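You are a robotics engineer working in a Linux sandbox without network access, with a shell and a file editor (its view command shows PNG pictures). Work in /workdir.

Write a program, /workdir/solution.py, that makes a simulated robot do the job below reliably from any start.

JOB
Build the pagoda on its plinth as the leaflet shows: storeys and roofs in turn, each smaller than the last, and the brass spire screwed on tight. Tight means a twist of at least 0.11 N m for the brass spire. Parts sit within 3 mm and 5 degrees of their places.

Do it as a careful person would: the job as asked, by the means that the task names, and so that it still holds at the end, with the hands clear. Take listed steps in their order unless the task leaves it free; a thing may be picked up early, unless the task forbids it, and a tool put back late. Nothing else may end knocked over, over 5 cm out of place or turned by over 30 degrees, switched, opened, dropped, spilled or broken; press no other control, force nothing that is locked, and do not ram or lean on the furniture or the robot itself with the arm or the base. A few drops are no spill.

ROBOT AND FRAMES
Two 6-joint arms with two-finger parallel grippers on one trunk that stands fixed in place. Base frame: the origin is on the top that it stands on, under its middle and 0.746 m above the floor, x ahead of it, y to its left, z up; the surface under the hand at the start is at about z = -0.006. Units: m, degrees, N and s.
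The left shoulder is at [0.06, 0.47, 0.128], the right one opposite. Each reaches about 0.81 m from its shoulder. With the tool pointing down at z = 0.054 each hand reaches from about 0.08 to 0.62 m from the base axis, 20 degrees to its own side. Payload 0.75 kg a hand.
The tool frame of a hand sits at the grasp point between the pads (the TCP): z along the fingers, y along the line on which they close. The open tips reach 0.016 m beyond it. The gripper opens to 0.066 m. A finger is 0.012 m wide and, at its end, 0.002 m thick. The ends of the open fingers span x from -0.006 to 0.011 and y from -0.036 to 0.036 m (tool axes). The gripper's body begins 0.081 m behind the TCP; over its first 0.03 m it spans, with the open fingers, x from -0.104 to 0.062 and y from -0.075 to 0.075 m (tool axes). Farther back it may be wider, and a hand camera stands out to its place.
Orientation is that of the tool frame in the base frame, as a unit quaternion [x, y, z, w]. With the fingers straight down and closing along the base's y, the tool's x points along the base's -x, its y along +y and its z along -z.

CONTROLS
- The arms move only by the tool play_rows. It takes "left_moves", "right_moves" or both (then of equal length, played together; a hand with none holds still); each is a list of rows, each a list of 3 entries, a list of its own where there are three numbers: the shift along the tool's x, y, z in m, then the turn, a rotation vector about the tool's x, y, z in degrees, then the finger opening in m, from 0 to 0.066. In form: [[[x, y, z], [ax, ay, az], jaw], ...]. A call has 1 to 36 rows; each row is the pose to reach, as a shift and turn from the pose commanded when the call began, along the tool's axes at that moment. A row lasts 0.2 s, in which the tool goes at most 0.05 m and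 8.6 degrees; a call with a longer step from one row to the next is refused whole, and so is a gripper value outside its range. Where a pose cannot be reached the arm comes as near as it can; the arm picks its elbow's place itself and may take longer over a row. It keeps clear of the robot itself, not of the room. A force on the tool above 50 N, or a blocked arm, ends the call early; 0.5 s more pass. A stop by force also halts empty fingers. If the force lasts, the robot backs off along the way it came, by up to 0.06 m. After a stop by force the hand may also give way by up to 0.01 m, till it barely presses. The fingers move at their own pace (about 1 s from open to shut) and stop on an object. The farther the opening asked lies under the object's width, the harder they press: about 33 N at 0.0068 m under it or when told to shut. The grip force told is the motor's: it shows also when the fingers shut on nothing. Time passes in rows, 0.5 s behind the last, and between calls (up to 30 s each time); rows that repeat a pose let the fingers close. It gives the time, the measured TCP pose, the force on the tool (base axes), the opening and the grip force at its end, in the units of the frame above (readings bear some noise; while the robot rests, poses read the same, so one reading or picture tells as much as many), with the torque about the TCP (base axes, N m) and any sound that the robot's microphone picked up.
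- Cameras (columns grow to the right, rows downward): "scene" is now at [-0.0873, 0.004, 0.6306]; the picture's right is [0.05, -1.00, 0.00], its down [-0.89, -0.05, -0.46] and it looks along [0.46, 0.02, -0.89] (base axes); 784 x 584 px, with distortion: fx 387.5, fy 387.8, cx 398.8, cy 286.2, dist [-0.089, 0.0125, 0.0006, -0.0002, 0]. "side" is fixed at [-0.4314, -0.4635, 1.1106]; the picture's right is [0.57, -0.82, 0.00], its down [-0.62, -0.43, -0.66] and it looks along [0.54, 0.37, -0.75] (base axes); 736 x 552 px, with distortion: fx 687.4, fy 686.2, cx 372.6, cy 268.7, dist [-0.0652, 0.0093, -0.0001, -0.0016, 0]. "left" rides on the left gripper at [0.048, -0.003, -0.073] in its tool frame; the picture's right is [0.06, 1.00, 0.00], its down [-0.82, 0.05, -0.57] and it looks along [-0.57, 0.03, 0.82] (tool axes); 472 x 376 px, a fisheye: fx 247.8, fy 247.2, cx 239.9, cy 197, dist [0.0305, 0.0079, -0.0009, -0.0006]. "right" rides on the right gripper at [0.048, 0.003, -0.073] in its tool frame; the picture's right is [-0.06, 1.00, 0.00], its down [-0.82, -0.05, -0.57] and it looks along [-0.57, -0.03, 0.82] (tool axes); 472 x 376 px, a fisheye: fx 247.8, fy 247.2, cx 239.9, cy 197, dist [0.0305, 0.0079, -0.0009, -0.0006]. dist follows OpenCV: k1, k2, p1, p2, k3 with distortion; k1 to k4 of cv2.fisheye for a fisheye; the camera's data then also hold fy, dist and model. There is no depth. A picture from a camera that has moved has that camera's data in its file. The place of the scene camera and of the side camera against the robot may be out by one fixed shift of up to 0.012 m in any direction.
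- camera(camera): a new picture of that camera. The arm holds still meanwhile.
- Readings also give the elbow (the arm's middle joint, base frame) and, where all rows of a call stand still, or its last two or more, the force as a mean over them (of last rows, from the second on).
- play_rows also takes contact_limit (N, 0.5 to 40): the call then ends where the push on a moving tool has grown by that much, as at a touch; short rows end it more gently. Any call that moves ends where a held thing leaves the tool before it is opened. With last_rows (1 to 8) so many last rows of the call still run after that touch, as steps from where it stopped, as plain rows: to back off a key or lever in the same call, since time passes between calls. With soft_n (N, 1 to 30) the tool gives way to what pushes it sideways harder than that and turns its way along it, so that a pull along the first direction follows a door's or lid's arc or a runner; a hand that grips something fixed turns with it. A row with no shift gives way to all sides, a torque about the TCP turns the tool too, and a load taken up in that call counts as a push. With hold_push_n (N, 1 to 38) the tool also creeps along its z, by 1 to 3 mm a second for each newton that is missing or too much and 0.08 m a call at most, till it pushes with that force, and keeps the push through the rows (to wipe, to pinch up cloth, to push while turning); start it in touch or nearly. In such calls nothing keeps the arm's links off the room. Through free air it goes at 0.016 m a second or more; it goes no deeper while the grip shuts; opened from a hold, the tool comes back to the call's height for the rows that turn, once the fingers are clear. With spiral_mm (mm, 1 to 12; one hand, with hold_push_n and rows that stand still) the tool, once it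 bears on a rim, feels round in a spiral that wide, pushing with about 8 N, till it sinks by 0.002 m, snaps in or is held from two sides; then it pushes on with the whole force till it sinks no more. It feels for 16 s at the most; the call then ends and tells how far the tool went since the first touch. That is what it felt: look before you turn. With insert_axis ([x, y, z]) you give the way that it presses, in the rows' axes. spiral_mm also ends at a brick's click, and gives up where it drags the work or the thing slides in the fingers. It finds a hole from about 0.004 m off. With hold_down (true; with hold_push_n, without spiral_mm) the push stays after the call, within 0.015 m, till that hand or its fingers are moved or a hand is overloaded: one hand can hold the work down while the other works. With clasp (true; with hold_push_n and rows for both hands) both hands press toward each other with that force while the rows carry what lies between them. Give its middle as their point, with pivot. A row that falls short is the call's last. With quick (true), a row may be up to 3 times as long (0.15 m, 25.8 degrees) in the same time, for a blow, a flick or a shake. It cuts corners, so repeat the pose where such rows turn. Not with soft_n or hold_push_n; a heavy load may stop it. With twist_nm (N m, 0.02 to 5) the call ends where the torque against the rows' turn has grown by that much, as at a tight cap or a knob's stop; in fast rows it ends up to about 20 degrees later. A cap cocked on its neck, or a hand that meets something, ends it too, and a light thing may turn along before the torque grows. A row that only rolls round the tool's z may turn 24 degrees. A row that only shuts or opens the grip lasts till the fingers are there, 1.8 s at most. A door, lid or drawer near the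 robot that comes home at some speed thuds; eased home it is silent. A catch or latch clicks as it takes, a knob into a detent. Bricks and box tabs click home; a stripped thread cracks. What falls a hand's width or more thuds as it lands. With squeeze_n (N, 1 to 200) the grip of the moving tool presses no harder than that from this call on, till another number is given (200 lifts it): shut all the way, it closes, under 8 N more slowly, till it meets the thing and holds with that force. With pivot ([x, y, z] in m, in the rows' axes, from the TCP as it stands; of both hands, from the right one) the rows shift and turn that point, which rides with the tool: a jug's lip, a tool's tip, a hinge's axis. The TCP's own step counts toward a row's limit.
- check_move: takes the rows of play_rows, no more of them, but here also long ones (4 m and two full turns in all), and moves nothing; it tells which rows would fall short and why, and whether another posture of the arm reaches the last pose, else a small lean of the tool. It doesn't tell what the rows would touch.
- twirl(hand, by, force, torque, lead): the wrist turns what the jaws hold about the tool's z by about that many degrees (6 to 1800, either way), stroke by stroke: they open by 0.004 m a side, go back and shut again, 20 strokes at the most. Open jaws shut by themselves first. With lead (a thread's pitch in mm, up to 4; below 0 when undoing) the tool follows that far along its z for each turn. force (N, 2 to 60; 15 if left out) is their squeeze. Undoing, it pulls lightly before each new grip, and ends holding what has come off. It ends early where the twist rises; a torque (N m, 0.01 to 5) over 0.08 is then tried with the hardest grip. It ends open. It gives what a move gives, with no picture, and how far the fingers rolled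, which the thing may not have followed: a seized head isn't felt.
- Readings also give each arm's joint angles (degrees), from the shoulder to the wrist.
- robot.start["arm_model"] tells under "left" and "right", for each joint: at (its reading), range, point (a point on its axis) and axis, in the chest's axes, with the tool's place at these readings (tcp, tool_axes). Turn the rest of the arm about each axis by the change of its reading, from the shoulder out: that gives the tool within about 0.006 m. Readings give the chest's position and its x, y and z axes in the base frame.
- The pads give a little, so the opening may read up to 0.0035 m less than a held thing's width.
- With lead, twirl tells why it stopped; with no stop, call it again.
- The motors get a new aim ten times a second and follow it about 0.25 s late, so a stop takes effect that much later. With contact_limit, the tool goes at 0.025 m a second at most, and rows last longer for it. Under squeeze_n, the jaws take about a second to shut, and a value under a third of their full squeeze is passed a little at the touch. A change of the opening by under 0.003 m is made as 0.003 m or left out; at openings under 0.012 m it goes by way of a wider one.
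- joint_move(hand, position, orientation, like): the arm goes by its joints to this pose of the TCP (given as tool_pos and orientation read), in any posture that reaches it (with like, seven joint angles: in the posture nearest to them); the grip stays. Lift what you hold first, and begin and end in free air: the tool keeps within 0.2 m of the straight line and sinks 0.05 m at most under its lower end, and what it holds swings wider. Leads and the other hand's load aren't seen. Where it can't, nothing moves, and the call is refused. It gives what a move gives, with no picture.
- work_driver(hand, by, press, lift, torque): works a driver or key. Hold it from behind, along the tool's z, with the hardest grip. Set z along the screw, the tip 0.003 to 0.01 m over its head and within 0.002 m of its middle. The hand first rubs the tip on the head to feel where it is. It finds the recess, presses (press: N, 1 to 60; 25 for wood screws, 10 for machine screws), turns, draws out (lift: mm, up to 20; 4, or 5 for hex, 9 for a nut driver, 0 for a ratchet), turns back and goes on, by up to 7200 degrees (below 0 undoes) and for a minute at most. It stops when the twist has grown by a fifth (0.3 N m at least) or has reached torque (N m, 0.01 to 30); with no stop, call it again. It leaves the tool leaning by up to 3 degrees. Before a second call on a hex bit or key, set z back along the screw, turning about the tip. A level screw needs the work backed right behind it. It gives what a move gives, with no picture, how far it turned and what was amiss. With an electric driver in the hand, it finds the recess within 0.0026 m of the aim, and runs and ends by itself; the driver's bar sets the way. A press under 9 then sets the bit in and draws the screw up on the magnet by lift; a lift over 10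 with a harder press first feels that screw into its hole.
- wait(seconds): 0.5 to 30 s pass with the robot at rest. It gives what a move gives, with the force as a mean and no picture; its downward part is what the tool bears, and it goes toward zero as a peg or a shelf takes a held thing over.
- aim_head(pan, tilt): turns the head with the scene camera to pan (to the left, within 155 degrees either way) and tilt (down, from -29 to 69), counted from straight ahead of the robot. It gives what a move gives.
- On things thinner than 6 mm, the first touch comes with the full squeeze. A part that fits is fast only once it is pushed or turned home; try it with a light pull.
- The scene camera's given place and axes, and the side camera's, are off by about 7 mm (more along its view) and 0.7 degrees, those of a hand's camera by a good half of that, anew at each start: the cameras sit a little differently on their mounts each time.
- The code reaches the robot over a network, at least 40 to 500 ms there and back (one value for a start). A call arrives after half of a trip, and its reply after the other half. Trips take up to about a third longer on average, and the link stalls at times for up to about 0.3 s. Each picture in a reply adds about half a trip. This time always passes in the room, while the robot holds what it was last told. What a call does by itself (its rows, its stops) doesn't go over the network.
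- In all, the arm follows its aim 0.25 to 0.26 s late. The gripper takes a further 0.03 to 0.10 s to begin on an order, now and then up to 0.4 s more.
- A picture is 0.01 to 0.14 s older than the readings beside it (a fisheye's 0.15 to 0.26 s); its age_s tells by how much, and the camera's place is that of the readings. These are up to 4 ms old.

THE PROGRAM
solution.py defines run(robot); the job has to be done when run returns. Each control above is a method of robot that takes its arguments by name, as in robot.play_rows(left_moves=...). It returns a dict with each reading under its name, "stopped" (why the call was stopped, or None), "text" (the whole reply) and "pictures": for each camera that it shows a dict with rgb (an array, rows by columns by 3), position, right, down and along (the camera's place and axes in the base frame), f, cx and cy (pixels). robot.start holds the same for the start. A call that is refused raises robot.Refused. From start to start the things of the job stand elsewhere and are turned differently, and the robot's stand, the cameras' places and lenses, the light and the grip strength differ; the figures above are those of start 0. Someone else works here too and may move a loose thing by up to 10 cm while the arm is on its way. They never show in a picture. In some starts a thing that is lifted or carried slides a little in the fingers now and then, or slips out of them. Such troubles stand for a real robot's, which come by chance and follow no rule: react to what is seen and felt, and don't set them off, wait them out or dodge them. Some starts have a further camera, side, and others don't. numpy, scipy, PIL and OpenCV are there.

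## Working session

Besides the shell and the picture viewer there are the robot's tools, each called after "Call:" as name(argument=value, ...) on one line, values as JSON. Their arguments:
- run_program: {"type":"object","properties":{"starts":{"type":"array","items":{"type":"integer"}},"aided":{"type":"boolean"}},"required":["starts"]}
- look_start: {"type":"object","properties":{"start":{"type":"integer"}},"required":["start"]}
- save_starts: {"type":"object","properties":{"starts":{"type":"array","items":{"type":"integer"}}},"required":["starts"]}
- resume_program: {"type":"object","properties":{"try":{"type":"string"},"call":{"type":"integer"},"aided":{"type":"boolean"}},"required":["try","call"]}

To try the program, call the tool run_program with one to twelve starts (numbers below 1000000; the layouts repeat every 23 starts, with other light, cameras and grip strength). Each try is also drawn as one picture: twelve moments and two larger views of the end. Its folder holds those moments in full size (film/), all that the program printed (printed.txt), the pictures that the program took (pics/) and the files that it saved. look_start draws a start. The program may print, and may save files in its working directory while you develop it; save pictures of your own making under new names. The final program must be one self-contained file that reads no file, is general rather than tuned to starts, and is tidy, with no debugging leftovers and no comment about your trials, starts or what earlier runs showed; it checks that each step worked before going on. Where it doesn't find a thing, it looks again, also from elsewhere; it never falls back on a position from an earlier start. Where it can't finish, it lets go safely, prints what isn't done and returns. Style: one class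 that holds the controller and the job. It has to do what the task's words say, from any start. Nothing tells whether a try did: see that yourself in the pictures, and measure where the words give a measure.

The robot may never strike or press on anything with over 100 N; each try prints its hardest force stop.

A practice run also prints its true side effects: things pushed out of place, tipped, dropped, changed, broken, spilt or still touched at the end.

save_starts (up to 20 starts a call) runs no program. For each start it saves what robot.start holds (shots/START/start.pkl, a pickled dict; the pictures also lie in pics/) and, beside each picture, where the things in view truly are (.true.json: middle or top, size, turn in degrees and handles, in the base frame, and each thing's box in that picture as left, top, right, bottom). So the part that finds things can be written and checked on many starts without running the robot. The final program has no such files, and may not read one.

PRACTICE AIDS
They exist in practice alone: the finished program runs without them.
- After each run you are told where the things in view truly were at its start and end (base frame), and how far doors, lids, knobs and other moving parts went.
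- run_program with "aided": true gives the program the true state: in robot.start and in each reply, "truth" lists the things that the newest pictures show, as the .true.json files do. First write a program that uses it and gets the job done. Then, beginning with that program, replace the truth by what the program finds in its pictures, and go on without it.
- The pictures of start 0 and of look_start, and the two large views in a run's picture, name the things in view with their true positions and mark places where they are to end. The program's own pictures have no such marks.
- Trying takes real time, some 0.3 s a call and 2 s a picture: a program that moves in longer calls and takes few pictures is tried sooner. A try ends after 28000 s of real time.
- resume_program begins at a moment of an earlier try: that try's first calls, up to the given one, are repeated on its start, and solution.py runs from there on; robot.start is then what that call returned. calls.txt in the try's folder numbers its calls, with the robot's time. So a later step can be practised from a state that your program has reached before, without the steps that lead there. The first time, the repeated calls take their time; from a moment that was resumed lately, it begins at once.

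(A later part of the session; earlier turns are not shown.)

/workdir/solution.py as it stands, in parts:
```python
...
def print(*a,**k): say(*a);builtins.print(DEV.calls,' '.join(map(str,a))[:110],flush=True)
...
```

```bash
cd /workdir && cat mk.sh; cat src/v0.py src/v1.py src/v2.py
```

```text
#!/bin/bash
# mk.sh final | mk.sh dev 'extra python'
cd /workdir/src; cat v0.py v1.py v2.py v3.py k0.py k1.py c?.py > ../solution.py
if [ "$1" = dev ]; then cat x0.py dev.py >> ../solution.py; echo "$2" >> ../solution.py; fi
python3 -m py_compile ../solution.py
from itertools import product
from types import SimpleNamespace

import cv2
import numpy as np
from scipy.sparse.csgraph import dijkstra
from scipy.spatial import ConvexHull
from scipy.spatial.transform import Rotation

TABLE, RED, WALL, SLATE, STONE, WOOD, BRASS, GOLD, FINGER, RAIL, FRAME, PANE, DOOR, RISER = range(14)
QUARTERS = (0, 90, 180, 270)
inv = np.linalg.inv

def pose(place=(0, 0, 0), axes=None):
    T = np.eye(4)
    T[:3, 3] = place
    if axes is not None:
        T[:3, :3] = axes
    return T

def twist(x):
    return pose(x[:3], cv2.Rodrigues(np.asarray(x[3:], float))[0])

def untwist(T):
    return np.r_[T[:3, 3], Rotation.from_matrix(T[:3, :3]).as_rotvec()]

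def turn(axis, degrees):
    return twist(np.r_[0, 0, 0, np.radians(degrees) * np.eye(3)['xyz'.index(axis)]])

def carry(T, points):
    return np.asarray(points) @ T[:3, :3].T + T[:3, 3]

def unit(v):
    return v / (np.linalg.norm(v, axis=-1, keepdims=True) + 1e-12)

def lathe(sides, profile):
    """Edges and convex slices of a body with this many sides; its profile is (half width, height, material beneath) in mm."""
    r, z = np.array([(0, 0)] + [p[:2] for p in profile], float).T / 1000
    z[0] = z[1]
    stuff = [p[2] for p in profile]
    angle = 2 * np.pi * np.arange(sides) / sides
    out = np.c_[np.cos(angle), np.sin(angle), np.zeros(sides)]
    corner = (out + np.roll(out, -1, 0)) / (1 + np.cos(angle[1]))
    up = np.array([0, 0, 1.0])
    rings = [a * corner + b * up for a, b in zip(r, z)]
    normals = [unit(dz * out - dr * up) for dr, dz in zip(np.diff(r), np.diff(z))]
    edges, planes, stuffs = [], [], []
    for i, n in enumerate(normals):
        if i:
            edges.append(np.stack([np.roll(rings[i], 1, 0), rings[i], normals[i - 1], n], 1))
        if z[i + 1] > z[i]:
            edges.append(np.stack([rings[i], rings[i + 1], n, np.roll(n, -1, 0)], 1))
            planes.append(np.vstack([np.c_[n, (n * rings[i]).sum(1)], np.r_[up, z[i + 1]], np.r_[-up, -z[i]]]))
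            stuffs.append([stuff[i]] * sides + [stuff[i + 1], stuff[i - 1]])
    return SimpleNamespace(edges=np.vstack(edges), planes=np.array(planes), stuffs=np.array(stuffs), round=sides > 4, panels=[])

def paint(shape, wall, panels):
    """Put mirrored panels (from, to, bottom, top, material) on all four walls of a shape."""
    shape.panels, edges = panels, [shape.edges]
    for near, far, low, high, _ in panels:
        corners = np.array([(wall, far, low), (wall, far, high), (wall, near, high), (wall, near, low), (wall, far, low)])
        sides = np.array([(a, b, (1, 0, 0), (1, 0, 0)) for a, b in zip(corners, corners[1:] if near else corners[1:3])])
        edges += [carry(turn('z', a), sides * (1, mirror, 1)) for a in QUARTERS for mirror in (-1, 1)]
    shape.edges = np.vstack(edges)

def cast(bodies, directions):
    depth = np.full(len(directions), np.inf)
    stuff = np.full(len(directions), TABLE)
    for shape, T in bodies:
        normals = shape.planes[..., :3] @ T[:3, :3].T
        slope = (directions @ normals.reshape(-1, 3).T).reshape(len(directions), *normals.shape[:2])
        t = (shape.planes[..., 3] + normals @ T[:3, 3]) / np.where(np.abs(slope) < 1e-9, 1e-9, slope)
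        entry = np.where(slope <= -1e-9, t, -np.inf)
        near = entry.max(2)
        near[(near >= np.where(slope > -1e-9, t, np.inf).min(2)) | (near <= 0)] = np.inf
        rows = np.flatnonzero(near.min(1) < depth)
        solid = near[rows].argmin(1)
        side = entry[rows, solid].argmax(1)
        depth[rows], stuff[rows] = near[rows, solid], shape.stuffs[solid, side]
        if shape.panels:
            rows = rows[stuff[rows] == WALL]
            hit = carry(inv(T), directions[rows] * depth[rows, None])
            out, up = np.abs(hit[:, :2]).min(1), hit[:, 2]
            for near, far, low, high, material in shape.panels:
                stuff[rows[(near <= out) & (out < far) & (low < up) & (up < high)]] = material
    return depth, stuff

def project(view, X):
    k = view.dist
    if view.fisheye:
        r = np.hypot(X[..., 0], X[..., 1]) + 1e-12
        t = np.minimum(np.arctan2(r, X[..., 2]), 1.6)
        s = t * np.polyval([k[3], k[2], k[1], k[0], 1], t * t) / r
        x, y = X[..., 0] * s, X[..., 1] * s
    else:
        z = np.maximum(X[..., 2], 1e-3)
        a, b = X[..., 0] / z, X[..., 1] / z
        r2 = np.minimum(a * a + b * b, 3)
        s = np.polyval([k[4], k[1], k[0], 1], r2)
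        x = a * s + 2 * k[2] * a * b + k[3] * (r2 + 2 * a * a)
        y = b * s + k[2] * (r2 + 2 * b * b) + 2 * k[3] * a * b
    return np.stack([x, y], -1) * view.focal + view.centre

def rays(view, pixels):
    flat = ((np.asarray(pixels, float) - view.centre) / view.focal).reshape(-1, 1, 2)
    undistort = cv2.fisheye.undistortPoints if view.fisheye else cv2.undistortPoints
    flat = undistort(flat, np.eye(3), view.dist).reshape(-1, 2)
    return unit(np.c_[flat, np.ones(len(flat))])

def make_view(picture):
    axes = np.array([picture[k] for k in ('right', 'down', 'along')], float).T
    rgb = np.asarray(picture['rgb'], np.float32)
    return SimpleNamespace(
        rgb=rgb, smooth=cv2.GaussianBlur(rgb, (0, 0), 0.7), size=np.array(rgb.shape[1::-1]),
        pose=pose(picture['position'], Rotation.from_matrix(axes).as_matrix()),
        focal=np.array([picture['f'], picture.get('fy', picture['f'])]), centre=np.array([picture['cx'], picture['cy']]),
        dist=np.array(picture['dist'], float), fisheye=picture['model'] == 'fisheye', 
        hidden=np.zeros(rgb.shape[:2], bool), known=np.zeros(rgb.shape[:2], bool))

def sample(image, pixels):
    flat = pixels.reshape(len(pixels), -1, 2).astype(np.float32)
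    return cv2.remap(image, flat, None, cv2.INTER_LINEAR, borderMode=cv2.BORDER_REPLICATE).reshape(pixels.shape[:-1] + image.shape[2:])

def inside(view, pixels, margin=3):
    ok = ((pixels > margin) & (pixels < view.size - 1 - margin)).all(-1)
    return ok & (np.linalg.norm(pixels - view.centre, axis=-1) < 268) if view.fisheye else ok

TONES = {TABLE: (150, 118, 78), RED: (160, 45, 32), WALL: (100, 38, 25), SLATE: (48, 50, 55), STONE: (115, 110, 110),
         WOOD: (180, 145, 110), BRASS: (175, 102, 31), GOLD: (125, 88, 35), FINGER: (30, 30, 30), RAIL: (52, 26, 24),
         FRAME: (140, 120, 110), PANE: (45, 62, 42), DOOR: (48, 30, 18), RISER: (70, 64, 60)}

def tint(rgb):
    logs = np.log(np.asarray(rgb, np.float32) + 8)
    return np.stack([0.6 * logs.mean(-1), 1.5 * (logs[..., 0] - logs[..., 1]), 1.2 * (logs[..., 1] - logs[..., 2])], -1)

TINTS = tint([TONES[k] for k in sorted(TONES)])

def outline(view, group, T, others=(), spacing=3):
    """Sample points on the edges of a group of parts that a camera sees, with the change of colour to expect."""
    bodies = [(shape, T @ place) for shape, place in group]
    found = []
    for k, (shape, place) in enumerate(group):
        a, b, n1, n2 = shape.edges.transpose(1, 0, 2)
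        sight, grazing = unit(inv(bodies[k][1])[:3, 3] - a), 0.3 * ((n1 * n2).sum(1) > 0.99)
        front1, front2 = (n1 * sight).sum(1) > grazing, (n2 * sight).sum(1) > grazing
        a, b = carry(place, a), carry(place, b)
        length = np.linalg.norm(project(view, carry(T, a)) - project(view, carry(T, b)), axis=1)
        count = np.clip(np.round(length / spacing), 1, 24).astype(int) * ((front1 != front2) if shape.round else (front1 | front2))
        edge = np.repeat(np.arange(len(a)), count)
        share = (np.arange(len(edge)) - np.repeat(np.cumsum(count) - count, count) + 0.5) / count[edge]
        found.append(np.c_[a[edge] + share[:, None] * (b - a)[edge], unit(b - a)[edge], count[edge]])
    found = np.vstack(found)
    X = carry(T, found[:, :3])
    pixels = project(view, X)
    keep = inside(view, pixels) & (X[:, 2] > 0.01)
    keep[keep] &= ~view.hidden[tuple(np.round(pixels[keep]).astype(int).T[::-1])]
    if keep.any():
        keep[keep] &= cast(bodies + list(others), unit(X[keep]))[0] > np.linalg.norm(X[keep], axis=1) - 0.0006
    if keep.sum() < 8:
        return None
    found, pixels = found[keep], pixels[keep]
    across = unit(project(view, carry(T, found[:, :3] + 1e-4 * found[:, 3:6])) - pixels)[:, ::-1] * (1, -1)
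    stuff = cast(bodies + list(others), rays(view, np.vstack([pixels + 0.9 * across, pixels - 0.9 * across])))[1].reshape(2, -1)
    change = TINTS[stuff[0]] - TINTS[stuff[1]]
    contrast = np.linalg.norm(change, axis=1)
    keep = (contrast > 0.25) & ~np.isin(stuff, (RED, WALL)).all(0) & ~np.isin(stuff, (WOOD, TABLE)).all(0)
    if keep.sum() < 8:
        return None
    return SimpleNamespace(points=found[keep, :3], pixels=pixels[keep], across=across[keep], weight=1 / (0.3 + 0.05 * found[keep, 6]),
                           change=unit(change[keep]) * np.maximum(1, 0.6 / contrast[keep, None]))

def edge_candidates(view, rim, reach):
    """The four likeliest edges along each sample's normal: offsets in pixels and strengths from 0 to 1."""
    s = np.arange(-reach - 1.5, reach + 1.6, 0.5)
    line = rim.pixels[:, None] + s[:, None] * rim.across[:, None]
    along = 1.3 * rim.across[:, None, ::-1] * (1, -1)
    rgb = (sample(view.smooth, line - along) + sample(view.smooth, line) + sample(view.smooth, line + along)) / 3
    step = tint(rgb[:, 4:]) - tint(rgb[:, :-4])
    match = (step * rim.change[:, None]).sum(2)[:, 1:-1]
    slope = np.linalg.norm(rgb[:, 3:-1] - rgb[:, 1:-3], axis=2)
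    before, here, after = slope[:, :-2], slope[:, 1:-1], slope[:, 2:]
    match = np.maximum(match, 0) ** 2
    strength = np.where((here > before) & (here >= after), match / (match + 0.012), 0)
    offset = s[3:-3] + np.clip(0.25 * (before - after) / np.minimum(before - 2 * here + after, -1e-6), -0.25, 0.25)
    best = np.argsort(-strength, axis=1)[:, :4]
    return np.take_along_axis(offset, best, 1), np.take_along_axis(strength, best, 1)

def missed(guess, doubt):
    return SimpleNamespace(pose=guess, doubt=doubt, score=0.0, support=0.0, rim=None)

def evidence(found):
    """How much of the picture a fit explains beyond chance."""
    return found.support * (1 - 0.2 / max(found.score, 0.2)) * found.score

def fit(view, group, guess, doubt, others=(), start=None, reaches=(6, 3, 2)):
    """Pose of a group in the camera's frame by its edges; doubt is the covariance of the guess in the group's axes."""
    T = guess if start is None else start
    firmness = inv(doubt)
    for reach in reaches:
        rim = outline(view, group, T, others)
        if rim is None:
            return missed(guess, doubt)
        offset, strength = edge_candidates(view, rim, reach)
        X = carry(T, rim.points)
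        slope = np.stack([((project(view, X + 1e-5 * axis) - rim.pixels) * rim.across).sum(1) for axis in T[:3, :3].T], 1) / 1e-5
        J = np.c_[slope, np.cross(rim.points, slope)]
        x, strayed = np.zeros(6), untwist(inv(guess) @ T)
        for blur in np.geomspace(reach / 2, max(0.6, reach / 5), 6):
            miss = offset - (J @ x)[:, None]
            odds = strength * np.exp(-0.5 * (miss / blur) ** 2)
            belief = odds / (odds.sum(1, keepdims=True) + 0.1) * rim.weight[:, None] / max(1, blur ** 2)
            H = J.T @ (J * belief.sum(1)[:, None]) + firmness
            x += np.linalg.solve(H, J.T @ (belief * miss).sum(1) - firmness @ (strayed + x))
        T = T @ twist(x)
    agreed = (strength * np.exp(-0.5 * ((offset - (J @ x)[:, None]) / 0.8) ** 2)).max(1) * rim.weight
    return SimpleNamespace(pose=T, doubt=inv(H), score=agreed.sum() / rim.weight.sum(), support=agreed.sum(), rim=rim)

def peg(z, stuff):
    return [(8, z, stuff), (8, z + 8, WOOD), (6.2, z + 10, WOOD), (0, z + 10, WOOD)]

def make_plinth():
    shape = lathe(4, [(65, 3.4, RISER), (65, 18.4, RISER), (47.5, 18.4, STONE), (47.5, 31, RISER)] + peg(31, STONE))
    shape.edges = np.delete(shape.edges, range(12, 16), 0)  # The foot of the upper step lies in shadow.
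    return SimpleNamespace(name='plinth', stuff=STONE, shape=shape, half=0.065, rise=0.031, sure=0.45)

def make_storey(number, wall):
    half = wall / 1000
    shape = lathe(4, [(wall, 0, RED), (wall, 25.4, WALL), (wall, 27.5, GOLD), (wall, 30, WALL)] + peg(30, RED))
    paint(shape, half, [(0.385 * half, 0.785 * half, 0.0048, 0.0231, FRAME), (0, 0.28 * half, 0.001, 0.023, DOOR),
                        (0.45 * half, 0.715 * half, 0.0111, 0.0197, PANE)])
    return SimpleNamespace(name=f'storey {number}', stuff=RED, shape=shape, half=half, rise=0.030, width=2 * half, tips=0.013, sure=0.45,
                           yaws=QUARTERS, pitches=FROM_ABOVE + [*range(48, 181, 12), *range(-168, -35, 12)], faces=(0, 90, 180))

def make_roof(number, eave, deck):
    profile = [(eave, 0, SLATE), (eave, 3, RAIL), (eave, 4.4, SLATE), (deck, 15.6, SLATE), (deck, 23.9, RAIL),
               (deck, 26.3, GOLD), (deck, 28, SLATE)]
    profile += peg(28, SLATE) if number < 4 else [(2.4, 28, SLATE), (2.4, 37, BRASS), (0, 37, BRASS)]
    return SimpleNamespace(name=f'roof {number}', stuff=SLATE, shape=lathe(4, profile), half=eave / 1000, rise=0.028,
                           width=deck / 500, tips=0.0185, sure=0.45, yaws=QUARTERS, pitches=FROM_ABOVE, faces=(0,))

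def make_spire():
    profile = [(11.5, 0), (11.5, 12.8), (8.4, 16.5), (4.3, 20.1)]
    for r, z in zip(np.linspace(6.8, 4.8, 5), np.linspace(21.9, 41.9, 5)):
        profile += [(r - 1.5, z - 1), (r, z - 1), (r, z + 1), (r - 1.5, z + 1)]
    profile += [(2.2, 46.6), (3.95, 49.3), (0.9, 55), (0, 55)]
    pitches = [*range(0, 31, 5)] + [sign * pitch for sign in (1, -1) for pitch in (68, 73, 78, 90, 102, 114, 126, 138)]
    return SimpleNamespace(name='spire', stuff=BRASS, shape=lathe(20, [(*p, BRASS) for p in profile]), half=0.0115, rise=0.055,
                           width=0.023, sure=0.35, yaws=range(0, 360, 12), pitches=pitches, faces=(0, 102))

# The parts in building order. A grip on one is given by a yaw and a pitch in its axes, a face by its tilt from upright.
FROM_ABOVE = [-20, -10, 0, 10, 20, 30, 36]
PARTS = [make_plinth(), make_storey(1, 29), make_roof(1, 60, 27.7), make_storey(2, 25), make_roof(2, 52.5, 23.75),
         make_storey(3, 21), make_roof(3, 45, 19.85), make_storey(4, 17), make_roof(4, 37.5, 13.7), make_spire()]
SPIRE = len(PARTS) - 1
OPEN = 0.066
FINGER_EDGES = np.array([[(9.66, 0.03, 16.91), (-0.58, -0.06, 16.83)], [(-0.94, 0.12, 15.31), (-23.74, 6.43, -51.52)],
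                         [(8.32, 1.73, 18.49), (17.69, 21.26, -27.41)], [(10.89, 6.17, -42.69), (18.80, 7.31, -51.12)],
                         [(4.35, 7.69, -54.72), (19.60, 8.00, -54.60)]]) / 1000
FINGER_HULL = np.array([(10.5, -0.3, 17.5), (-1.5, -0.5, 17.5), (-25, 6, -52), (-26, 30, -60), (40, 30, -60), (25, 22, -35),
                        (19, 21, -27), (10, 3, 18)]) / 1000

def finger_mask(view, mount, gap):
    mask = np.zeros(view.rgb.shape[:2], np.uint8)
    for side in (-1, 1):
        corners = project(view, carry(inv(mount), (FINGER_HULL + (0, gap / 2, 0)) * (1, side, 1)))
        cv2.fillConvexPoly(mask, cv2.convexHull(np.round(corners).astype(np.int32)), 1)
    return cv2.dilate(mask, np.ones((3, 3))) > 0

def finger_solids(gap):
    """Both fingers as a shape that hides what lies behind it."""
    hulls = [ConvexHull((FINGER_HULL + (0, gap / 2, 0)) * (1, side, 1)).equations * (1, 1, 1, -1) for side in (-1, 1)]
    return SimpleNamespace(edges=np.zeros((0, 4, 3)), planes=np.array(hulls), stuffs=np.full((2, len(hulls[0])), FINGER), round=False, panels=[])

def find_mount(views, nominal):
    """Where a hand's camera truly sits on the tool, from the edges of the open fingers in its pictures."""
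    points, runs, signs = [], [], []
    for side in (-1, 1):
        for (a, b), sign, count in zip(FINGER_EDGES, (1, 1, -1, 1, -1), (3, 14, 14, 6, 6)):
            share = np.linspace(0.06, 0.92, count) if count > 6 else np.linspace(0.2, 0.8, count)
            points += list((a + share[:, None] * (b - a) + (0, OPEN / 2, 0)) * (1, side, 1))
            runs += [(b - a) * (1, side, 1) * 0.01] * count
            signs += [-sign * side] * count
    points, view = np.array(points), views[0]
    seen = lambda mount, X=points: project(view, carry(inv(mount), X))
    across = unit(seen(nominal, points + runs) - seen(nominal))[:, ::-1] * (1, -1) * np.array(signs)[:, None]
    greys = [np.log(v.smooth.mean(2) + 20) for v in views]

    def contrast(pixels, step):
        rise = [sample(g, pixels + step * across) - sample(g, pixels - step * across) for g in greys]
        return np.mean(np.clip(rise, -0.1, 0.5), 0) * inside(view, pixels)

    span = np.arange(-0.012, 0.0121, 0.0008)
    shifts = np.stack(np.meshgrid(span, span, span), -1).reshape(-1, 3)
    scores = contrast(project(view, carry(inv(nominal), points - shifts[:, None])), 2.5).sum(1)
    mount = pose(shifts[scores.argmax()]) @ nominal
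    firmness = np.diag([0.004] * 3 + [np.radians(0.3)] * 3) ** 2
    for reach in (5, 3, 2.5, 2.5):
        pixels, s = seen(mount), np.arange(-reach, reach + 0.01, 0.25)[:, None]
        line = pixels + s[..., None] * across
        rise = sum(sample(v.smooth.mean(2), line + 0.5 * across) - sample(v.smooth.mean(2), line - 0.5 * across) for v in views)
        peak = np.maximum(rise, 0) ** 2 * (np.abs(s - s[rise.argmax(0), 0]) < 2)
        offset = (peak * s).sum(0) / (peak.sum(0) + 1e-9)
        J = np.stack([((seen(mount @ twist(1e-6 * e)) - pixels) * across).sum(1) for e in np.eye(6)], 1) / 1e-6
        x, strayed = np.zeros(6), untwist(inv(nominal) @ mount)
        for _ in range(5):
            weight = (rise.max(0) > 5 * len(views)) * inside(view, pixels) / (0.16 + (offset - J @ x) ** 2)
            x = np.linalg.solve(J.T @ (J * weight[:, None]) + inv(firmness), J.T @ (weight * offset) - inv(firmness) @ strayed)
        mount = mount @ twist(x)
    return mount
```

```bash
cd /workdir && cat src/v3.py src/k0.py src/k1.py
```

```text
def spread(across, up, tilt, yaw):
    """Covariance of a pose from its deviations in m and degrees."""
    return np.diag(np.r_[across, across, up, np.radians([tilt, tilt, yaw])] ** 2)

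def lattice(span, step, heights=(0,)):
    line = np.arange(-span, span + 1e-9, step)
    return np.stack(np.meshgrid(line, line, heights), -1).reshape(-1, 3)

def search(view, group, guesses, shifts, doubt, others=(), keep=2, blur=None, rank=lambda found: found.score):
    """The best fit after trying each guess (base frame) at each shift."""
    back = inv(view.pose)
    step = np.diff(np.unique(shifts[:, 0])).min(initial=1) * view.focal[0] / np.linalg.norm((back @ guesses[0])[:3, 3])
    blur = blur or float(np.clip(0.5 * step, 1, 3))
    slopes = np.stack(np.gradient(cv2.GaussianBlur(tint(view.smooth), (0, 0), blur), axis=(1, 0)), -1) * 2.5 * blur
    slopes[view.hidden] = 0
    slopes = np.pad(slopes, ((1, 1), (1, 1), (0, 0), (0, 0)))
    ranked = []
    for guess in guesses:
        rim = outline(view, group, back @ guess, others, spacing=5)
        if rim is not None:
            pixels = project(view, carry(back @ guess, rim.points) + (shifts @ back[:3, :3].T)[:, None])
            u, v = np.clip(np.round(pixels) + 1, 0, view.size + 1).astype(int).transpose(2, 0, 1)
            wanted = (rim.change[:, :, None] * rim.across[:, None]).astype(np.float32)
            match = np.maximum(np.einsum('snck,nck->sn', slopes[v, u], wanted), 0) ** 2
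            scores = (match / (match + 0.05)) @ rim.weight / rim.weight.sum()
            ranked.append((scores.max(), back @ pose(shifts[scores.argmax()]) @ guess))
    ranked.sort(key=lambda entry: -entry[0])
    reaches = (7, 4, 3, 2) if blur > 1.5 else (4, 2, 2)
    fits = [fit(view, group, T, doubt, others, reaches=reaches) for _, T in ranked[:keep]]
    return max(fits, key=rank, default=missed(back @ guesses[0], doubt))

CELL = 0.0025
LYING = pose((0, 0, 0.0088)) @ turn('y', 102) @ pose((0, 0, -0.012))

def ramp(image, low, high):
    return np.clip((image - low) / (high - low), 0, 1)

def disc(radius):
    return cv2.getStructuringElement(cv2.MORPH_ELLIPSE, (2 * int(radius / CELL) + 1,) * 2)

def top_view(view, centre, span):
    """The picture laid on a level square round centre: each cell's place, and its colour against the table's."""
    line = np.arange(-span, span, CELL)
    places = np.stack(np.broadcast_arrays(centre[0] + line[:, None], centre[1] + line, centre[2]), -1)
    X = carry(inv(view.pose), places)
    pixels = project(view, X)
    seen = inside(view, pixels) & (X[..., 2] > 0.02) & (sample((view.hidden | view.known).astype(np.float32), pixels) < 0.5)
    tints = tint(sample(view.smooth, pixels))
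    warm = seen & (tints[..., 1:].sum(-1) > 0.3)
    table = np.median(tints[warm], 0) if warm.any() else TINTS[TABLE]
    light, red, yellow = (tints - table).transpose(2, 0, 1)
    dark, grey = ramp(-light, 0.08, 0.25), ramp(-(red + yellow) / table[1:].sum(), 0.3, 0.6)
    like = {RED: ramp(red, 0.25, 0.6), SLATE: grey * dark, STONE: grey * (1 - 0.7 * dark),
            BRASS: ramp(red + yellow, 0.15, 0.6) * ramp(-red, -0.65, -0.4)}
    return SimpleNamespace(places=places, seen=seen, light=light, red=red, dark=dark, grey=grey, like=like)

def coloured(view, k, T):
    """Whether the picture has a storey's or roof's colour where its pose (in the camera's frame) puts it."""
    middle = carry(view.pose @ T, (0, 0, 0.012))
    top = top_view(view, middle, 0.2)
    return top.like[PARTS[k].stuff][np.linalg.norm(top.places - middle, axis=-1) < PARTS[k].half].mean() > 0.15

def spots(view, stuff, centre, span, count):
    """Poses on the table where the colours suggest a part of this material, likeliest first."""
    height, size = {RED: (0.022, 0.012), SLATE: (0.008, 0.027), STONE: (0.02, 0.04), BRASS: (0.009, 0.01)}[stuff]
    top = top_view(view, centre + (0, 0, height), span)
    body = cv2.morphologyEx((top.like[stuff] * top.seen).astype(np.float32), cv2.MORPH_CLOSE, disc(min(0.7 * size, 0.02)))
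    likely = cv2.GaussianBlur(body, (0, 0), size / CELL) - 0.6 * cv2.GaussianBlur(body, (0, 0), 2.5 * size / CELL)
    peaks = np.argwhere((likely == cv2.dilate(likely, disc(0.025))) & (likely > 0.06))
    found = []
    for i, j in peaks[np.argsort(-likely[tuple(peaks.T)])][:count]:
        place, yaw = top.places[i, j] - (0, 0, height), 0
        if stuff == BRASS:
            away = top.places[..., :2] - place[:2]
            far = np.linalg.norm(away, axis=-1)
            tail = (away * (body * (far > 0.016) * (far < 0.045))[..., None]).sum((0, 1))
            yaw = np.degrees(np.arctan2(tail[1], tail[0]))
        found.append(pose(place) @ turn('z', yaw))
    return found

def find_parts(view, wanted, centre, span):
    """Fits (in the camera's frame) of those wanted parts that stand on the table round centre."""
    found, near = {}, view.fisheye
    shifts = lattice(0.018, 0.003, (-0.012, 0, 0.012)) if near else lattice(0.012, 0.003)
    for stuff in sorted({PARTS[k].stuff for k in wanted}):
        kin = [k for k, part in enumerate(PARTS) if part.stuff == stuff]
        for spot in spots(view, stuff, np.array(centre), span, 3 if near or stuff == BRASS else len(kin) + 4):
            if stuff != BRASS:
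                guesses, doubt = [spot @ turn('z', a) for a in range(0, 90, 10)], spread(0.01, 0.01, 4 if near else 1, 6)
                fits = {k: search(view, [(PARTS[k].shape, np.eye(4))], guesses, shifts, doubt) for k in kin}
            elif near:
                fits = {SPIRE: find_spire(view, spot[:3, 3], 0.018)}
            else:  # From afar the spire is too small to fit, so its colour has to do.
                if not any(np.linalg.norm((view.pose @ f.pose - spot)[:2, 3]) < 0.04 for f in found.values()):
                    found.setdefault(SPIRE, missed(inv(view.pose) @ spot @ LYING, None))
                continue
            k = max(fits, key=lambda k: fits[k].score)
            if k in wanted and fits[k].score > (found[k].score if k in found else PARTS[k].sure) and fits[k].support > 30:
                found[k] = fits[k]
    return found

def find_spire(view, place, span):
    """The best fit of the spire, standing or lying any way, within span of a place on the table."""
    lying = [pose(place) @ turn('z', a) @ LYING for a in range(0, 360, 8)], np.diag([0.002, 0.004, 0.004, 0.1, 0.01, 0.01]) ** 2
    standing = [pose(place)], spread(0.004, 0.002, 0.5, 0.5)
    return max((search(view, [(PARTS[SPIRE].shape, np.eye(4))], guesses, lattice(span, 0.002), doubt, (), 4, 2, evidence)
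                for guesses, doubt in (lying, standing)), key=evidence)

def find_tumbled(view, k, middle, others):
    """The best fit of a storey or roof that may lie on any face, or lean on something, round about middle."""
    turns = [(a, tilt, b) for tilt in (12, 30) for a in range(0, 360, 45) for b in range(0, 90, 13)]
    turns += [(a, tilt, 0) for tilt in (65, 90, 115, 156) for a in range(0, 360, 12)] + [(a, 180, 0) for a in range(0, 90, 13)]
    guesses = [pose(middle) @ turn('z', a) @ turn('y', tilt) @ turn('z', b) @ pose((0, 0, -0.015)) for a, tilt, b in turns]
    shifts = lattice(0.028, 0.004, (-0.018, 0, 0.018) if view.fisheye else (0,)) @ facing(middle - view.pose[:3, 3]).T
    return search(view, [(PARTS[k].shape, np.eye(4))], guesses, shifts, spread(0.01, 0.01, 8, 8), others, 12, 3 if view.fisheye else 1.6, evidence)

def find_leaflet(view, table):
    """The leaning leaflet as a box, by the line where its paper meets the table."""
    top = top_view(view, (0.55, 0, table), 0.55)
    paper = np.where(top.seen, top.grey * (1 - 0.5 * top.dark), 0.4).astype(np.float32)
    x, y = np.meshgrid(*[np.arange(-0.3, 0.301, CELL)] * 2, indexing='ij')
    best = (0.35, None)
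    for yaw in range(-36, 37, 2):
        back, side = carry(turn('z', -yaw), np.stack([x, y, 0 * x], -1)).transpose(2, 0, 1)[:2]
        strip = (np.abs(back) < 0.02) & (np.abs(side) < 0.205)
        ends = (back > 0) & (back < 0.04) & (np.abs(side) > 0.23) & (np.abs(side) < 0.28)
        kernel = np.sign(back) * strip / (strip.sum() / 2) - 0.6 * ends / ends.sum()
        score = cv2.filter2D(paper, -1, kernel.astype(np.float32))[:, 70:-70]
        if score.max() > best[0]:
            best = (score.max(), pose(top.places[:, 70:-70][np.unravel_index(score.argmax(), score.shape)]) @ turn('z', yaw))
    return None if best[1] is None else box(best[1] @ turn('y', 18) @ pose((0.03, 0, 0.135)), 0.03, 0.215, 0.145)

SHOULDERS = {'left': np.array([0.06, 0.47, 0.1278]), 'right': np.array([0.06, -0.47, 0.1278])}
OTHER = {'left': 'right', 'right': 'left'}
UPPER, CRANK, FORE, HAND = np.hypot(0.3, 0.06), np.arctan2(0.06, 0.3), 0.3, 0.1998
LOWEST, HIGHEST = np.radians([[-168, -98, 24, -165, 18, -168], [168, 65, 170, 165, 122, 168]])
STOPS = np.radians([[-174, -103, 15, -174, 5, -174], [174, 69, 177, 174, 125, 174]])
STIFFNESS = np.array([43, 265, 227, 78, 37, 10.4])

def forward(hand, q):
    """Tool poses of joint angles (any number of them)."""
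    q = np.asarray(q)
    T = pose(SHOULDERS[hand])
    for j, (a, b), link in zip(range(6), [(0, 1), (2, 0), (2, 0), (0, 1), (2, 0), (0, 1)],
                               [(0, 0, 0), (0.06, 0, 0.3), (0, 0, FORE), (0, 0, 0), (0, 0, 0), (0, 0, HAND)]):
        joint = np.tile(np.eye(4), q.shape[:-1] + (1, 1))
        joint[..., a, a] = joint[..., b, b] = np.cos(q[..., j])
        joint[..., b, a], joint[..., a, b] = np.sin(q[..., j]), -np.sin(q[..., j])
        T = T @ joint @ pose(link)
    return T

def solve(hand, T):
    """Joint angles of tool poses (any number of them); not a number where the arm is too short."""
    wrist = T[..., :3, 3] - HAND * T[..., :3, 2] - SHOULDERS[hand]
    waist, out = np.arctan2(wrist[..., 1], wrist[..., 0]), np.hypot(wrist[..., 0], wrist[..., 1])
    cosine = ((wrist ** 2).sum(-1) - UPPER ** 2 - FORE ** 2) / (2 * UPPER * FORE)
    bend = np.arccos(np.where(np.abs(cosine) <= 1, cosine, np.nan))
    lean = np.arctan2(out, wrist[..., 2]) - np.arctan2(FORE * np.sin(bend), UPPER + FORE * np.cos(bend))
    c, s, ca, sa = np.cos(waist), np.sin(waist), np.cos(lean + bend), np.sin(lean + bend)
    M = np.stack([c * ca, s * ca, -sa, -s, c, 0 * c, c * sa, s * sa, ca], -1).reshape(*c.shape, 3, 3) @ T[..., :3, :3]
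    return np.stack([waist, lean - CRANK, bend + CRANK, np.arctan2(M[..., 1, 2], M[..., 0, 2]),
                     np.arccos(np.clip(M[..., 2, 2], -1, 1)), np.arctan2(M[..., 2, 1], -M[..., 2, 0])], -1)

def slack(hand, T, trim=0):
    """Degrees left to the nearest joint limit at each pose; negative out of reach."""
    q = solve(hand, np.asarray(T)) - trim
    return np.nan_to_num(np.degrees(np.minimum(q - LOWEST, HIGHEST - q).min(-1)), nan=-90)

def downward(place, yaw=0, pitch=0):
    return pose(place) @ turn('z', yaw) @ turn('y', 180 - pitch)

def lifted(T, height):
    return pose((0, 0, height)) @ T

def heading(T):
    """Degrees by which a pose is turned about the vertical."""
    return np.degrees(np.arctan2(T[1, 0] - T[0, 1], T[0, 0] + T[1, 1]))

def upright(T):
    """The same place and heading, standing level."""
    return pose(T[:3, 3]) @ turn('z', heading(T))

def quartered(T, like):
    """The quarter turn of a square part's pose that is nearest to like."""
    return max((T @ turn('z', a) for a in QUARTERS), key=lambda Q: np.sum(Q[:3, :3] * like[:3, :3]))

def apart(a, b):
    """Distance (m) and angle (degrees) between two poses."""
    step = untwist(inv(a) @ b)
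    return np.linalg.norm(step[:3]), np.degrees(np.linalg.norm(step[3:]))

def line(hand, start, end, stride=0.04, swing=7.5):
    """Joint angles from just after start to end, no more than stride (m) and swing (degrees) apart at the tool."""
    tools = forward(hand, np.linspace(start, end, 9))
    steps = np.array([apart(a, b) for a, b in zip(tools, tools[1:])]).max(0) * 8
    return np.linspace(start, end, int(max(steps / (stride, swing))) + 2)[1:]

def droop(hand, q):
    """How far the soft joints typically hang beyond their command."""
    reach = np.linalg.norm((forward(hand, q)[..., :2, 3] - SHOULDERS[hand][:2]), axis=-1)
    return np.radians(np.multiply.outer(reach, [0, 2.1, 0, 0, 0, 0]) + [0, 0, 0.45, 0, 0, 0])

def bearing(hand, q, push):
    """How far the command has to lie beyond the joints for the tool to bear straight down with this force."""
    rise = np.stack([(forward(hand, q + 1e-5 * e) - forward(hand, q))[..., 2, 3] for e in np.eye(6)], -1) / 1e-5
    return -push * rise / STIFFNESS

def read_pose(reply, hand):
    return pose(reply[hand + '_tool_pos'], Rotation.from_quat(reply[hand + '_orientation']).as_matrix())

def facing(direction):
    """Axes whose z runs along direction."""
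    return np.linalg.svd(np.array([direction]))[2][::-1].T

HAND_BALLS = np.array([(0, 0, -105, 42), (2, 52, -96, 35), (2, -52, -96, 35), (-45, 0, -132, 27), (-86, 0, -119, 34),
                       (44, 0, -85, 22), (0, 0, -150, 40), (0, 0, -200, 45)]) / 1000
FINGER_BALLS = np.array([(4, 2, 11, 6), (4, 6, -3, 11), (2, 10, -24, 17), (0, 15, -55, 26)]) / 1000
UPPER_ARM = slice(22, 26)

def arm_balls(hand, tools, gap=OPEN):
    """Centres and radii of balls that cover the arm at these tool poses; the fingers come first."""
    q = solve(hand, tools)
    lean, fingers = q[..., 1] + CRANK, FINGER_BALLS + (0, gap / 2, 0, 0)
    elbow = SHOULDERS[hand] + UPPER * np.stack([np.cos(q[..., 0]) * np.sin(lean), np.sin(q[..., 0]) * np.sin(lean), np.cos(lean)], -1)
    local = np.vstack([fingers, fingers * (1, -1, 1, 1), HAND_BALLS])
    centres = local[:, :3] @ np.swapaxes(tools[..., :3, :3], -1, -2) + tools[..., None, :3, 3]
    fore = centres[..., -1:, :] + np.linspace(0.17, 1, 6)[:, None] * (elbow[..., None, :] - centres[..., -1:, :])
    upper = SHOULDERS[hand] + np.linspace(0.2, 0.8, 4)[:, None] * (elbow[..., None, :] - SHOULDERS[hand])
    return np.concatenate([centres, fore, upper], -2), np.r_[local[:, 3], [0.042] * 6, [0.055] * 4]

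def box(T, *half):
    return SimpleNamespace(pose=T, half=np.array(half, float))

FIXED = [box(pose((0.005, y, 0)), 0.167, 0.103, 0.012) for y in (-0.47, 0.47)]
FIXED += [box(pose((0.06, y, 0.07)), 0.072, 0.072, 0.08) for y in (-0.47, 0.47)]
FIXED += [box(pose((-0.075, y, 0.04)), 0.065, 0.05, 0.04) for y in (-0.47, 0.47)]
FIXED += [box(pose((0, 0, 0.035)) @ turn('z', a), 0.052, 0.022, 0.04) for a in (0, 45, 90, 135)]
FIXED += [box(pose((-0.09, 0, 0.26)) @ turn('y', -27), 0.035, 0.035, 0.22)]
HEAD = box(pose((-0.13, 0, 0.62)), 0.1, 0.1, 0.16)

def clearance(boxes, centres, radii):
    """Distance of each ball from each box (last axis)."""
    back = inv(np.array([b.pose for b in boxes]))
    local = (centres @ back[:, :3, :3].reshape(-1, 3).T).reshape(*centres.shape[:-1], len(boxes), 3) + back[:, :3, 3]
    beyond = np.abs(local) - [b.half for b in boxes]
    return np.linalg.norm(np.maximum(beyond, 0), axis=-1) + np.minimum(beyond.max(-1), 0) - radii[:, None]

def cover(view, boxes=(), centres=(), radii=()):
    """The pixels that these boxes and balls cover."""
    mask, back = np.zeros(view.hidden.shape, np.uint8), inv(view.pose)
    corners = np.stack(np.meshgrid(*[(-1, 1)] * 3), -1).reshape(-1, 3)
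    for b in boxes:
        X = carry(back @ b.pose, corners * b.half)
        if X[:, 2].min() > 0.02:
            cv2.fillConvexPoly(mask, cv2.convexHull(project(view, X).astype(np.int32)), 1)
    for centre, radius in zip(centres, radii):
        X = carry(back, centre)
        if X[2] > max(radius, 0.4 * np.linalg.norm(X)):
            scale = view.focal[0] / (np.linalg.norm(X) if view.fisheye else X[2])
            cv2.circle(mask, project(view, X).astype(int).tolist(), int(radius * scale), 1, -1)
    return mask > 0

PLATE = lathe(4, [(102, 0, SLATE), (102, 8, SLATE), (0, 8, SLATE)])
PLATES = [(PLATE, pose((x, y, -0.012))) for x in (0.068, -0.056) for y in (-0.47, 0.47)]

def part_boxes(k, T):
    part = PARTS[k]
    if part.stuff == BRASS:
        return [box(T @ pose((0, 0, 0.027)), 0.01, 0.01, 0.028)]
    slab = {STONE: 0.018, RED: 0.03, SLATE: 0.008}[part.stuff]
    core = {STONE: 0.048, RED: part.half, SLATE: 0.6 * part.half}[part.stuff]
    return [box(T @ pose((0, 0, z / 2)), half, half, z / 2) for half, z in ((part.half, slab), (core, part.rise), (0.008, part.rise + 0.01))]

def part_balls(k):
    """Centres of the small balls that stand for a carried part, in its own axes."""
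    if k == SPIRE:
        return np.outer(np.linspace(0.008, 0.05, 5), (0, 0, 1))
    return np.vstack([lattice(PARTS[k].half - 0.003, (PARTS[k].half - 0.003) / 2, (0.008,)), (0, 0, 0.032)])
```

```bash
cd /workdir && ./mk.sh final; for m in black pyflakes autopep8 yapf pycodestyle pylint ruff; do python3 -c "import $m" 2>/dev/null && echo have $m; done; wc solution.py; awk '{n=length($0); if(n>120)a++; if(n>130)b++; if(n>140)c++} END{print a,b,c}' solution.py; python3 - <<'EOF'
import ast,re,collections
s=open('/workdir/solution.py').read();t=ast.parse(s)
words=collections.Counter(re.findall(r'[A-Za-z_]\w*',s))
for n in ast.walk(t):
    if isinstance(n,ast.FunctionDef):
        if words[n.name]<2: print('unused def',n.name)
        st={x.id for x in ast.walk(n) if isinstance(x,ast.Name) and isinstance(x.ctx,ast.Store)}|{a.arg for a in n.args.args}
        ld={x.id for x in ast.walk(n) if isinstance(x,ast.Name) and isinstance(x.ctx,ast.Load)}
        if st-ld-{'_','self'}: print(n.name,st-ld-{'_','self'})
for n in t.body:
    if isinstance(n,ast.Assign):
        for x in ast.walk(n):
            if isinstance(x,ast.Name) and isinstance(x.ctx,ast.Store) and words[x.id]<2: print('unused',x.id)
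print([i+1 for i,l in enumerate(s.split('\n')) if l!=l.rstrip()])
EOF
```

```text
 1629 11491 91491 solution.py
82 29 8
unused def run
unused def __init__
[117]
```

```bash
cd /workdir && cat > wrap.py <<'EOF'
import tokenize,io,ast,sys
W=120
def wrap(src):
    while True:
        lines=src.split('\n');toks=list(tokenize.generate_tokens(io.StringIO(src).readline))
        stack=[];opts={}
        for a,b in zip(toks,toks[1:]):
            if a.type==tokenize.OP and a.string in '([{': stack.append(a.end[1])
            if a.type==tokenize.OP and a.string in ')]}': stack.pop()
            n=a.end[0]
            if stack and b.start[0]==n and len(lines[n-1])>W and b.type not in(tokenize.NL,tokenize.COMMENT) and b.start[1]>a.end[1]:
                pen=0 if b.string in('for','if','or') else 1 if a.string==',' or b.string in('and','else') else 2.5 if b.string in('+','-') else 3.5 if b.string in('@','*') else None
                if pen is None: continue
                rest=stack[-1]+len(lines[n-1])-b.start[1]
                if a.end[1]<=W and rest<=W:
                    opts.setdefault(n,[]).append((4*len(stack)+pen-a.end[1]/200,a.end[1],b.start[1],stack[-1]))
        if not opts: return src
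        n=min(opts);_,e,s,ind=min(opts[n]);l=lines[n-1]
        lines[n-1:n]=[l[:e],' '*ind+l[s:]];print(lines[n-1]);print(lines[n])
        src='\n'.join(lines)
if __name__=='__main__':
    s=open('solution.py').read();w=wrap(s);assert ast.dump(ast.parse(s))==ast.dump(ast.parse(w))
    print('-----');print('\n'.join(l for l in w.split('\n') if len(l)>W))
EOF
python3 wrap.py
```

```text
    return SimpleNamespace(edges=np.vstack(edges), planes=np.array(planes), stuffs=np.array(stuffs), round=sides > 4,
                           panels=[])
        corners = np.array([(wall, far, low), (wall, far, high), (wall, near, high), (wall, near, low),
                            (wall, far, low)])
        focal=np.array([picture['f'], picture.get('fy', picture['f'])]),
                           centre=np.array([picture['cx'], picture['cy']]),
    return cv2.remap(image, flat, None, cv2.INTER_LINEAR,
                     borderMode=cv2.BORDER_REPLICATE).reshape(pixels.shape[:-1] + image.shape[2:])
        count = np.clip(np.round(length / spacing), 1, 24).astype(int) * ((front1 != front2)
                                                                          if shape.round else (front1 | front2))
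    stuff = cast(bodies + list(others),
                 rays(view, np.vstack([pixels + 0.9 * across, pixels - 0.9 * across])))[1].reshape(2, -1)
    return SimpleNamespace(points=found[keep, :3], pixels=pixels[keep], across=across[keep],
                           weight=1 / (0.3 + 0.05 * found[keep, 6]),
        slope = np.stack([((project(view, X + 1e-5 * axis) - rim.pixels) * rim.across).sum(1) for axis in T[:3, :3].T],
                         1) / 1e-5
    return SimpleNamespace(name=f'storey {number}', stuff=RED, shape=shape, half=half, rise=0.030, width=2 * half,
                           tips=0.013, sure=0.45,
                           yaws=QUARTERS, pitches=FROM_ABOVE + [*range(48, 181, 12), *range(-168, -35, 12)],
                           faces=(0, 90, 180))
    return SimpleNamespace(name='spire', stuff=BRASS, shape=lathe(20, [(*p, BRASS) for p in profile]), half=0.0115,
                           rise=0.055,
FINGER_HULL = np.array([(10.5, -0.3, 17.5), (-1.5, -0.5, 17.5), (-25, 6, -52), (-26, 30, -60), (40, 30, -60),
                        (25, 22, -35),
    return SimpleNamespace(edges=np.zeros((0, 4, 3)), planes=np.array(hulls),
                           stuffs=np.full((2, len(hulls[0])), FINGER), round=False, panels=[])
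        rise = sum(sample(v.smooth.mean(2), line + 0.5 * across) - sample(v.smooth.mean(2), line - 0.5 * across)
                   for v in views)
            x = np.linalg.solve(J.T @ (J * weight[:, None]) + inv(firmness),
                                J.T @ (weight * offset) - inv(firmness) @ strayed)
    seen = inside(view,
                  pixels) & (X[..., 2] > 0.02) & (sample((view.hidden | view.known).astype(np.float32), pixels) < 0.5)
    body = cv2.morphologyEx((top.like[stuff] * top.seen).astype(np.float32), cv2.MORPH_CLOSE,
                            disc(min(0.7 * size, 0.02)))
                guesses, doubt = [spot @ turn('z', a) for a in range(0, 90, 10)], spread(0.01, 0.01, 4
                                                                                         if near else 1, 6)
            if k in wanted and fits[k].score > (found[k].score
                                                if k in found else PARTS[k].sure) and fits[k].support > 30:
    lying = [pose(place) @ turn('z', a) @ LYING
             for a in range(0, 360, 8)], np.diag([0.002, 0.004, 0.004, 0.1, 0.01, 0.01]) ** 2
    return max((search(view, [(PARTS[SPIRE].shape, np.eye(4))], guesses, lattice(span, 0.002), doubt, (), 4, 2,
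                       evidence)
    turns += [(a, tilt, 0) for tilt in (65, 90, 115, 156) for a in range(0, 360, 12)] + [(a, 180, 0)
                                                                                         for a in range(0, 90, 13)]
    guesses = [pose(middle) @ turn('z', a) @ turn('y', tilt) @ turn('z', b) @ pose((0, 0, -0.015))
               for a, tilt, b in turns]
    return search(view, [(PARTS[k].shape, np.eye(4))], guesses, shifts, spread(0.01, 0.01, 8, 8), others, 12, 3
                  if view.fisheye else 1.6, evidence)
            best = (score.max(),
                    pose(top.places[:, 70:-70][np.unravel_index(score.argmax(), score.shape)]) @ turn('z', yaw))
    elbow = SHOULDERS[hand] + UPPER * np.stack([np.cos(q[..., 0]) * np.sin(lean), np.sin(q[..., 0]) * np.sin(lean),
                                                np.cos(lean)], -1)
    return [box(T @ pose((0, 0, z / 2)), half, half, z / 2)
            for half, z in ((part.half, slab), (core, part.rise), (0.008, part.rise + 0.01))]
    return downward((0, 0, depth + 0.005), yaw,
                    pitch) @ pose((0, 0, 0.005 / max(np.cos(np.radians(pitch)), 0.8))) @ inv(TIPS)
        straight, swung = lifted(forward(hand, q), 0.02), forward(hand,
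                                                                  np.clip(q - np.radians([0, 3, 0, 0, 0, 0]), *STOPS))
                self.note(self.robot.joint_move(hand=hand, position=T[:3, 3].tolist(),
                                                like=list(self.reply[hand + '_joint angles']),
        free = np.where(slip * change < 0, np.sign(change) * 1.6 * STICTION,
                        0) * (np.abs(change) > 0.5 * STICTION) * (not onward)
        if np.abs(self.aim[hand] - self.read[hand]
                  - lead).max() < np.radians(0.7) and apart(goal, self.tool(hand))[0] < 0.012:
            self.play(hand, [back, back, q + lead - trend * 0.6, q + lead - trend * 0.25, q + lead, q + lead], rest=0,
                      stride=0.025)
        return self.places[0] @ (self.stack[k]
                                 if k < len(self.stack) else self.stack[-1] @ pose((0, 0, PARTS[k - 1].rise)))
            points = carry(load.pose, part_balls(load.k)) @ np.swapaxes(tools[..., :3, :3], -1, -2) + tools[..., None,
                                                                                                            :3, 3]
        gaps = clearance(FIXED + [HEAD] + [self.leaflet] * bool(self.leaflet) + self.things(without), centres,
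                         radii).min(-1)
            gaps = np.minimum(gaps,
                              (np.linalg.norm(centres[..., None, :] - far, axis=-1) - sizes).min(-1) - radii - 0.02)
        hull = [box(self.level(k), PARTS[k].half, PARTS[k].half, 0.03) for k in range(2, len(self.stack), 2)
                if k not in without]
        plates = search(view, PLATES, [turn('z', a) for a in (-1, 0, 1)],
                        lattice(0.032, 0.004, np.arange(-0.032, 0.033, 0.008)),
        return [(PARTS[j].shape, inv(view.pose) @ T) for j, T in self.poses([k]).items()
                if np.linalg.norm(T[:2, 3] - place[:2]) < 0.14]
        centres = [(x, side * y) for side in (1, -1)
                   for x, y in ((0.5, 0.08), (0.3, 0.2), (0.5, 0.35), (0.1, 0.2), (0.3, 0.55), (-0.08, 0.22))]
        J = np.stack([untwist(inv(guess) @ forward(hand, q) @ inv(forward(hand, q + 1e-5 * e)) @ guess)
                      for e in np.eye(6)], 1) / 1e-5
            leans = [s * np.sqrt(value) * axis for value, axis in zip(values, axes.T) if value > 0.03 ** 2
                     for s in (-1.3, 1.3)]
            found = search(view, group, [guess @ twist(np.r_[0, 0, 0, lean]) for lean in [np.zeros(3)] + leans], shifts,
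                           doubt, others, 3)
            fits = [self.sight(hand, view, group, guess, 0.035
                               if first else 0.007, vague, others, first and not fallen)]
            ease[able] = np.minimum(ease[able],
                                    np.minimum(0.15 + room / 0.03, self.berth(hand, grips[able], without) / 0.05))
                taste = 1 - 0.03 * np.abs(q[:, 5] + q[:, 3]) - 0.17 * np.abs(np.arccos(np.clip(-tools[:, 2, 2], -1, 1))
                                                                             - 0.26) - 0.06 * (pitch < 0)
                    taste *= [0.4 if side == hand and np.all(np.less(apart(tool, near), (0.03, 15))) else 1
                              for near in tools]
                best[hand, pitch] = SimpleNamespace(k=k, hand=hand, yaw=PARTS[k].yaws[at], pitch=pitch, hold=holds[at],
                                                    ease=ease[at])
        found = search(view, group, guesses, lattice(0.008, 0.002, (-0.008, -0.004, 0, 0.004)),
                       spread(0.003, 0.003, 2, 2), keep=3)
        later = {hand: [settled(k, rest, 45) @ grip(k, yaw, pitch) for side, pitch in heirs if side == hand
                        for yaw in PARTS[k].yaws]
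        for place in sorted(self.free_spots(1.42 * max(PARTS[k].half, 0.028) + 0.02, [k]),
                            key=lambda place: np.linalg.norm(place - near)):
                ease = np.minimum(ease, np.max([self.merit(hand, spots[:, None] @ later[hand], k).max(1)
                                                for hand in later], 0))
        found = self.sight(eye, view, self.tower(), self.level(len(self.stack)), 0.035, spread(0.004, 0.004, 0.6, 1.5),
                           others, True)
            found = max(found, search(view, tower[-4:], [self.seat], lattice(0.009, 0.0015), doubt, others),
                        key=evidence)
            self.approach(hand, self.tool(hand) @ load.pose @ twist(share * untwist(inv(offset) @ hover))
                          @ inv(load.pose), load.pose[:3, 3])
        self.find_seat(eye, view,
                       [(shape, inv(view.pose) @ self.tool(hand) @ load.pose @ T) for shape, T in self.handful(hand)])
                tools = [lifted(axis, z) @ spire_grip(yaw + a, pitch) for a in np.linspace(-swing, swing, 7)
                         for z in (0, 0.012)]
                ease = min(slack(hand, tools, self.trim[hand]).min() / 2,
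                           self.room(hand, tools, range(SPIRE + 1), other=NOTHING).min() / 0.015)
            if attempt and 0.0105 < height < 0.016 and aside < min(0.0005 + 0.0001 * attempt,
                                                                   0.001) and np.linalg.norm(lean) < 0.04:
                self.approach(hand, self.tool(hand) @ load.pose @ inv(offset) @ hover @ inv(load.pose),
                              load.pose[:3, 3], 0.0007)
        stands = search(view, [(spire, np.eye(4))], [lifted(self.seat, 0.004)],
                        lattice(0, 1, np.arange(-0.004, 0.0041, 0.001)),
        self.clasp = SimpleNamespace(axis=pose(self.seat[:3, 3] - 0.006 * DOWN), yaw=yaw + now, pitch=pitch,
                                     slip=np.zeros(6), lead=np.zeros(6))
            self.swivel(hand, max(end, self.clasp.yaw - angle), 6
                        if free else 22, step, twist_nm=float(max(TIGHT - torque, 0.14)))
            tools = [lifted(axis, z) @ spire_grip(yaw + a, pitch) for a in (twisted, *swings(back)[:2])
                     for z in (-0.012, 0.02)]
            return min(slack(hand, tools).min() / 8, self.room(hand, tools, range(SPIRE + 1)).min() / 0.02,
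                       1) - 0.01 * pitch + 0.02 * back
        yaw, pitch, back = max(product(heading(self.places[0]) + QUARTERS, range(0, 41, 5),
                                       [0] + [astray / 2, astray] * int(astray > 12)),
        missing = [f'the {part.name} is not set'
                   for part in PARTS[len(self.stack):]] + ['the spire is not tight'] * (not self.tight)
-----
    """Edges and convex slices of a body with this many sides; its profile is (half width, height, material beneath) in mm."""
    """Tool pose in the spire's axes: from the side with the pads' middle on its foot, from above with the wrist's axis."""
        """Move the tool straight by step (base axes); unless that goes onward, joints that turn back are freed from their friction."""
        """The least distance of the arm and its load from anything, at each tool pose; low leaves out fingers over the table."""
        """Look over the table with the head and note all that lies there; needed parts that it misses are searched for."""
        """Fit a group near its guessed pose in a hand's picture; with learn, what differs corrects the joints' offsets."""
        """How comfortably the arm takes each of these grips on a part and leaves upward: below 0 it cannot, 1 is ample."""
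        """Put a part upright where a taker can have it, or else on a face from which that can be done; tells whether it could."""
        """Narrow the fingers and take them down to goal, in short steps at the end; tells by how much they stay short of it."""
        """A pose on the free table in which to let a part go onto this face, handy also for one of the heirs (hand, pitch)."""
            if attempt and near and np.degrees(abs(miss[5])) < 1 + 0.15 * attempt and np.degrees(np.linalg.norm(miss[3:5])) < 2.5:
            if not nudge and height < 0.01:  # A part on top of the peg that seems lower than that is nearer than it seems.
        """Whether the spire at this height has sunk onto the thread; in doubt a light pull tells, as the roof comes along."""
        """Measure with the head how each roof sits over the plinth; tells the largest share of a tolerance that is used.
```

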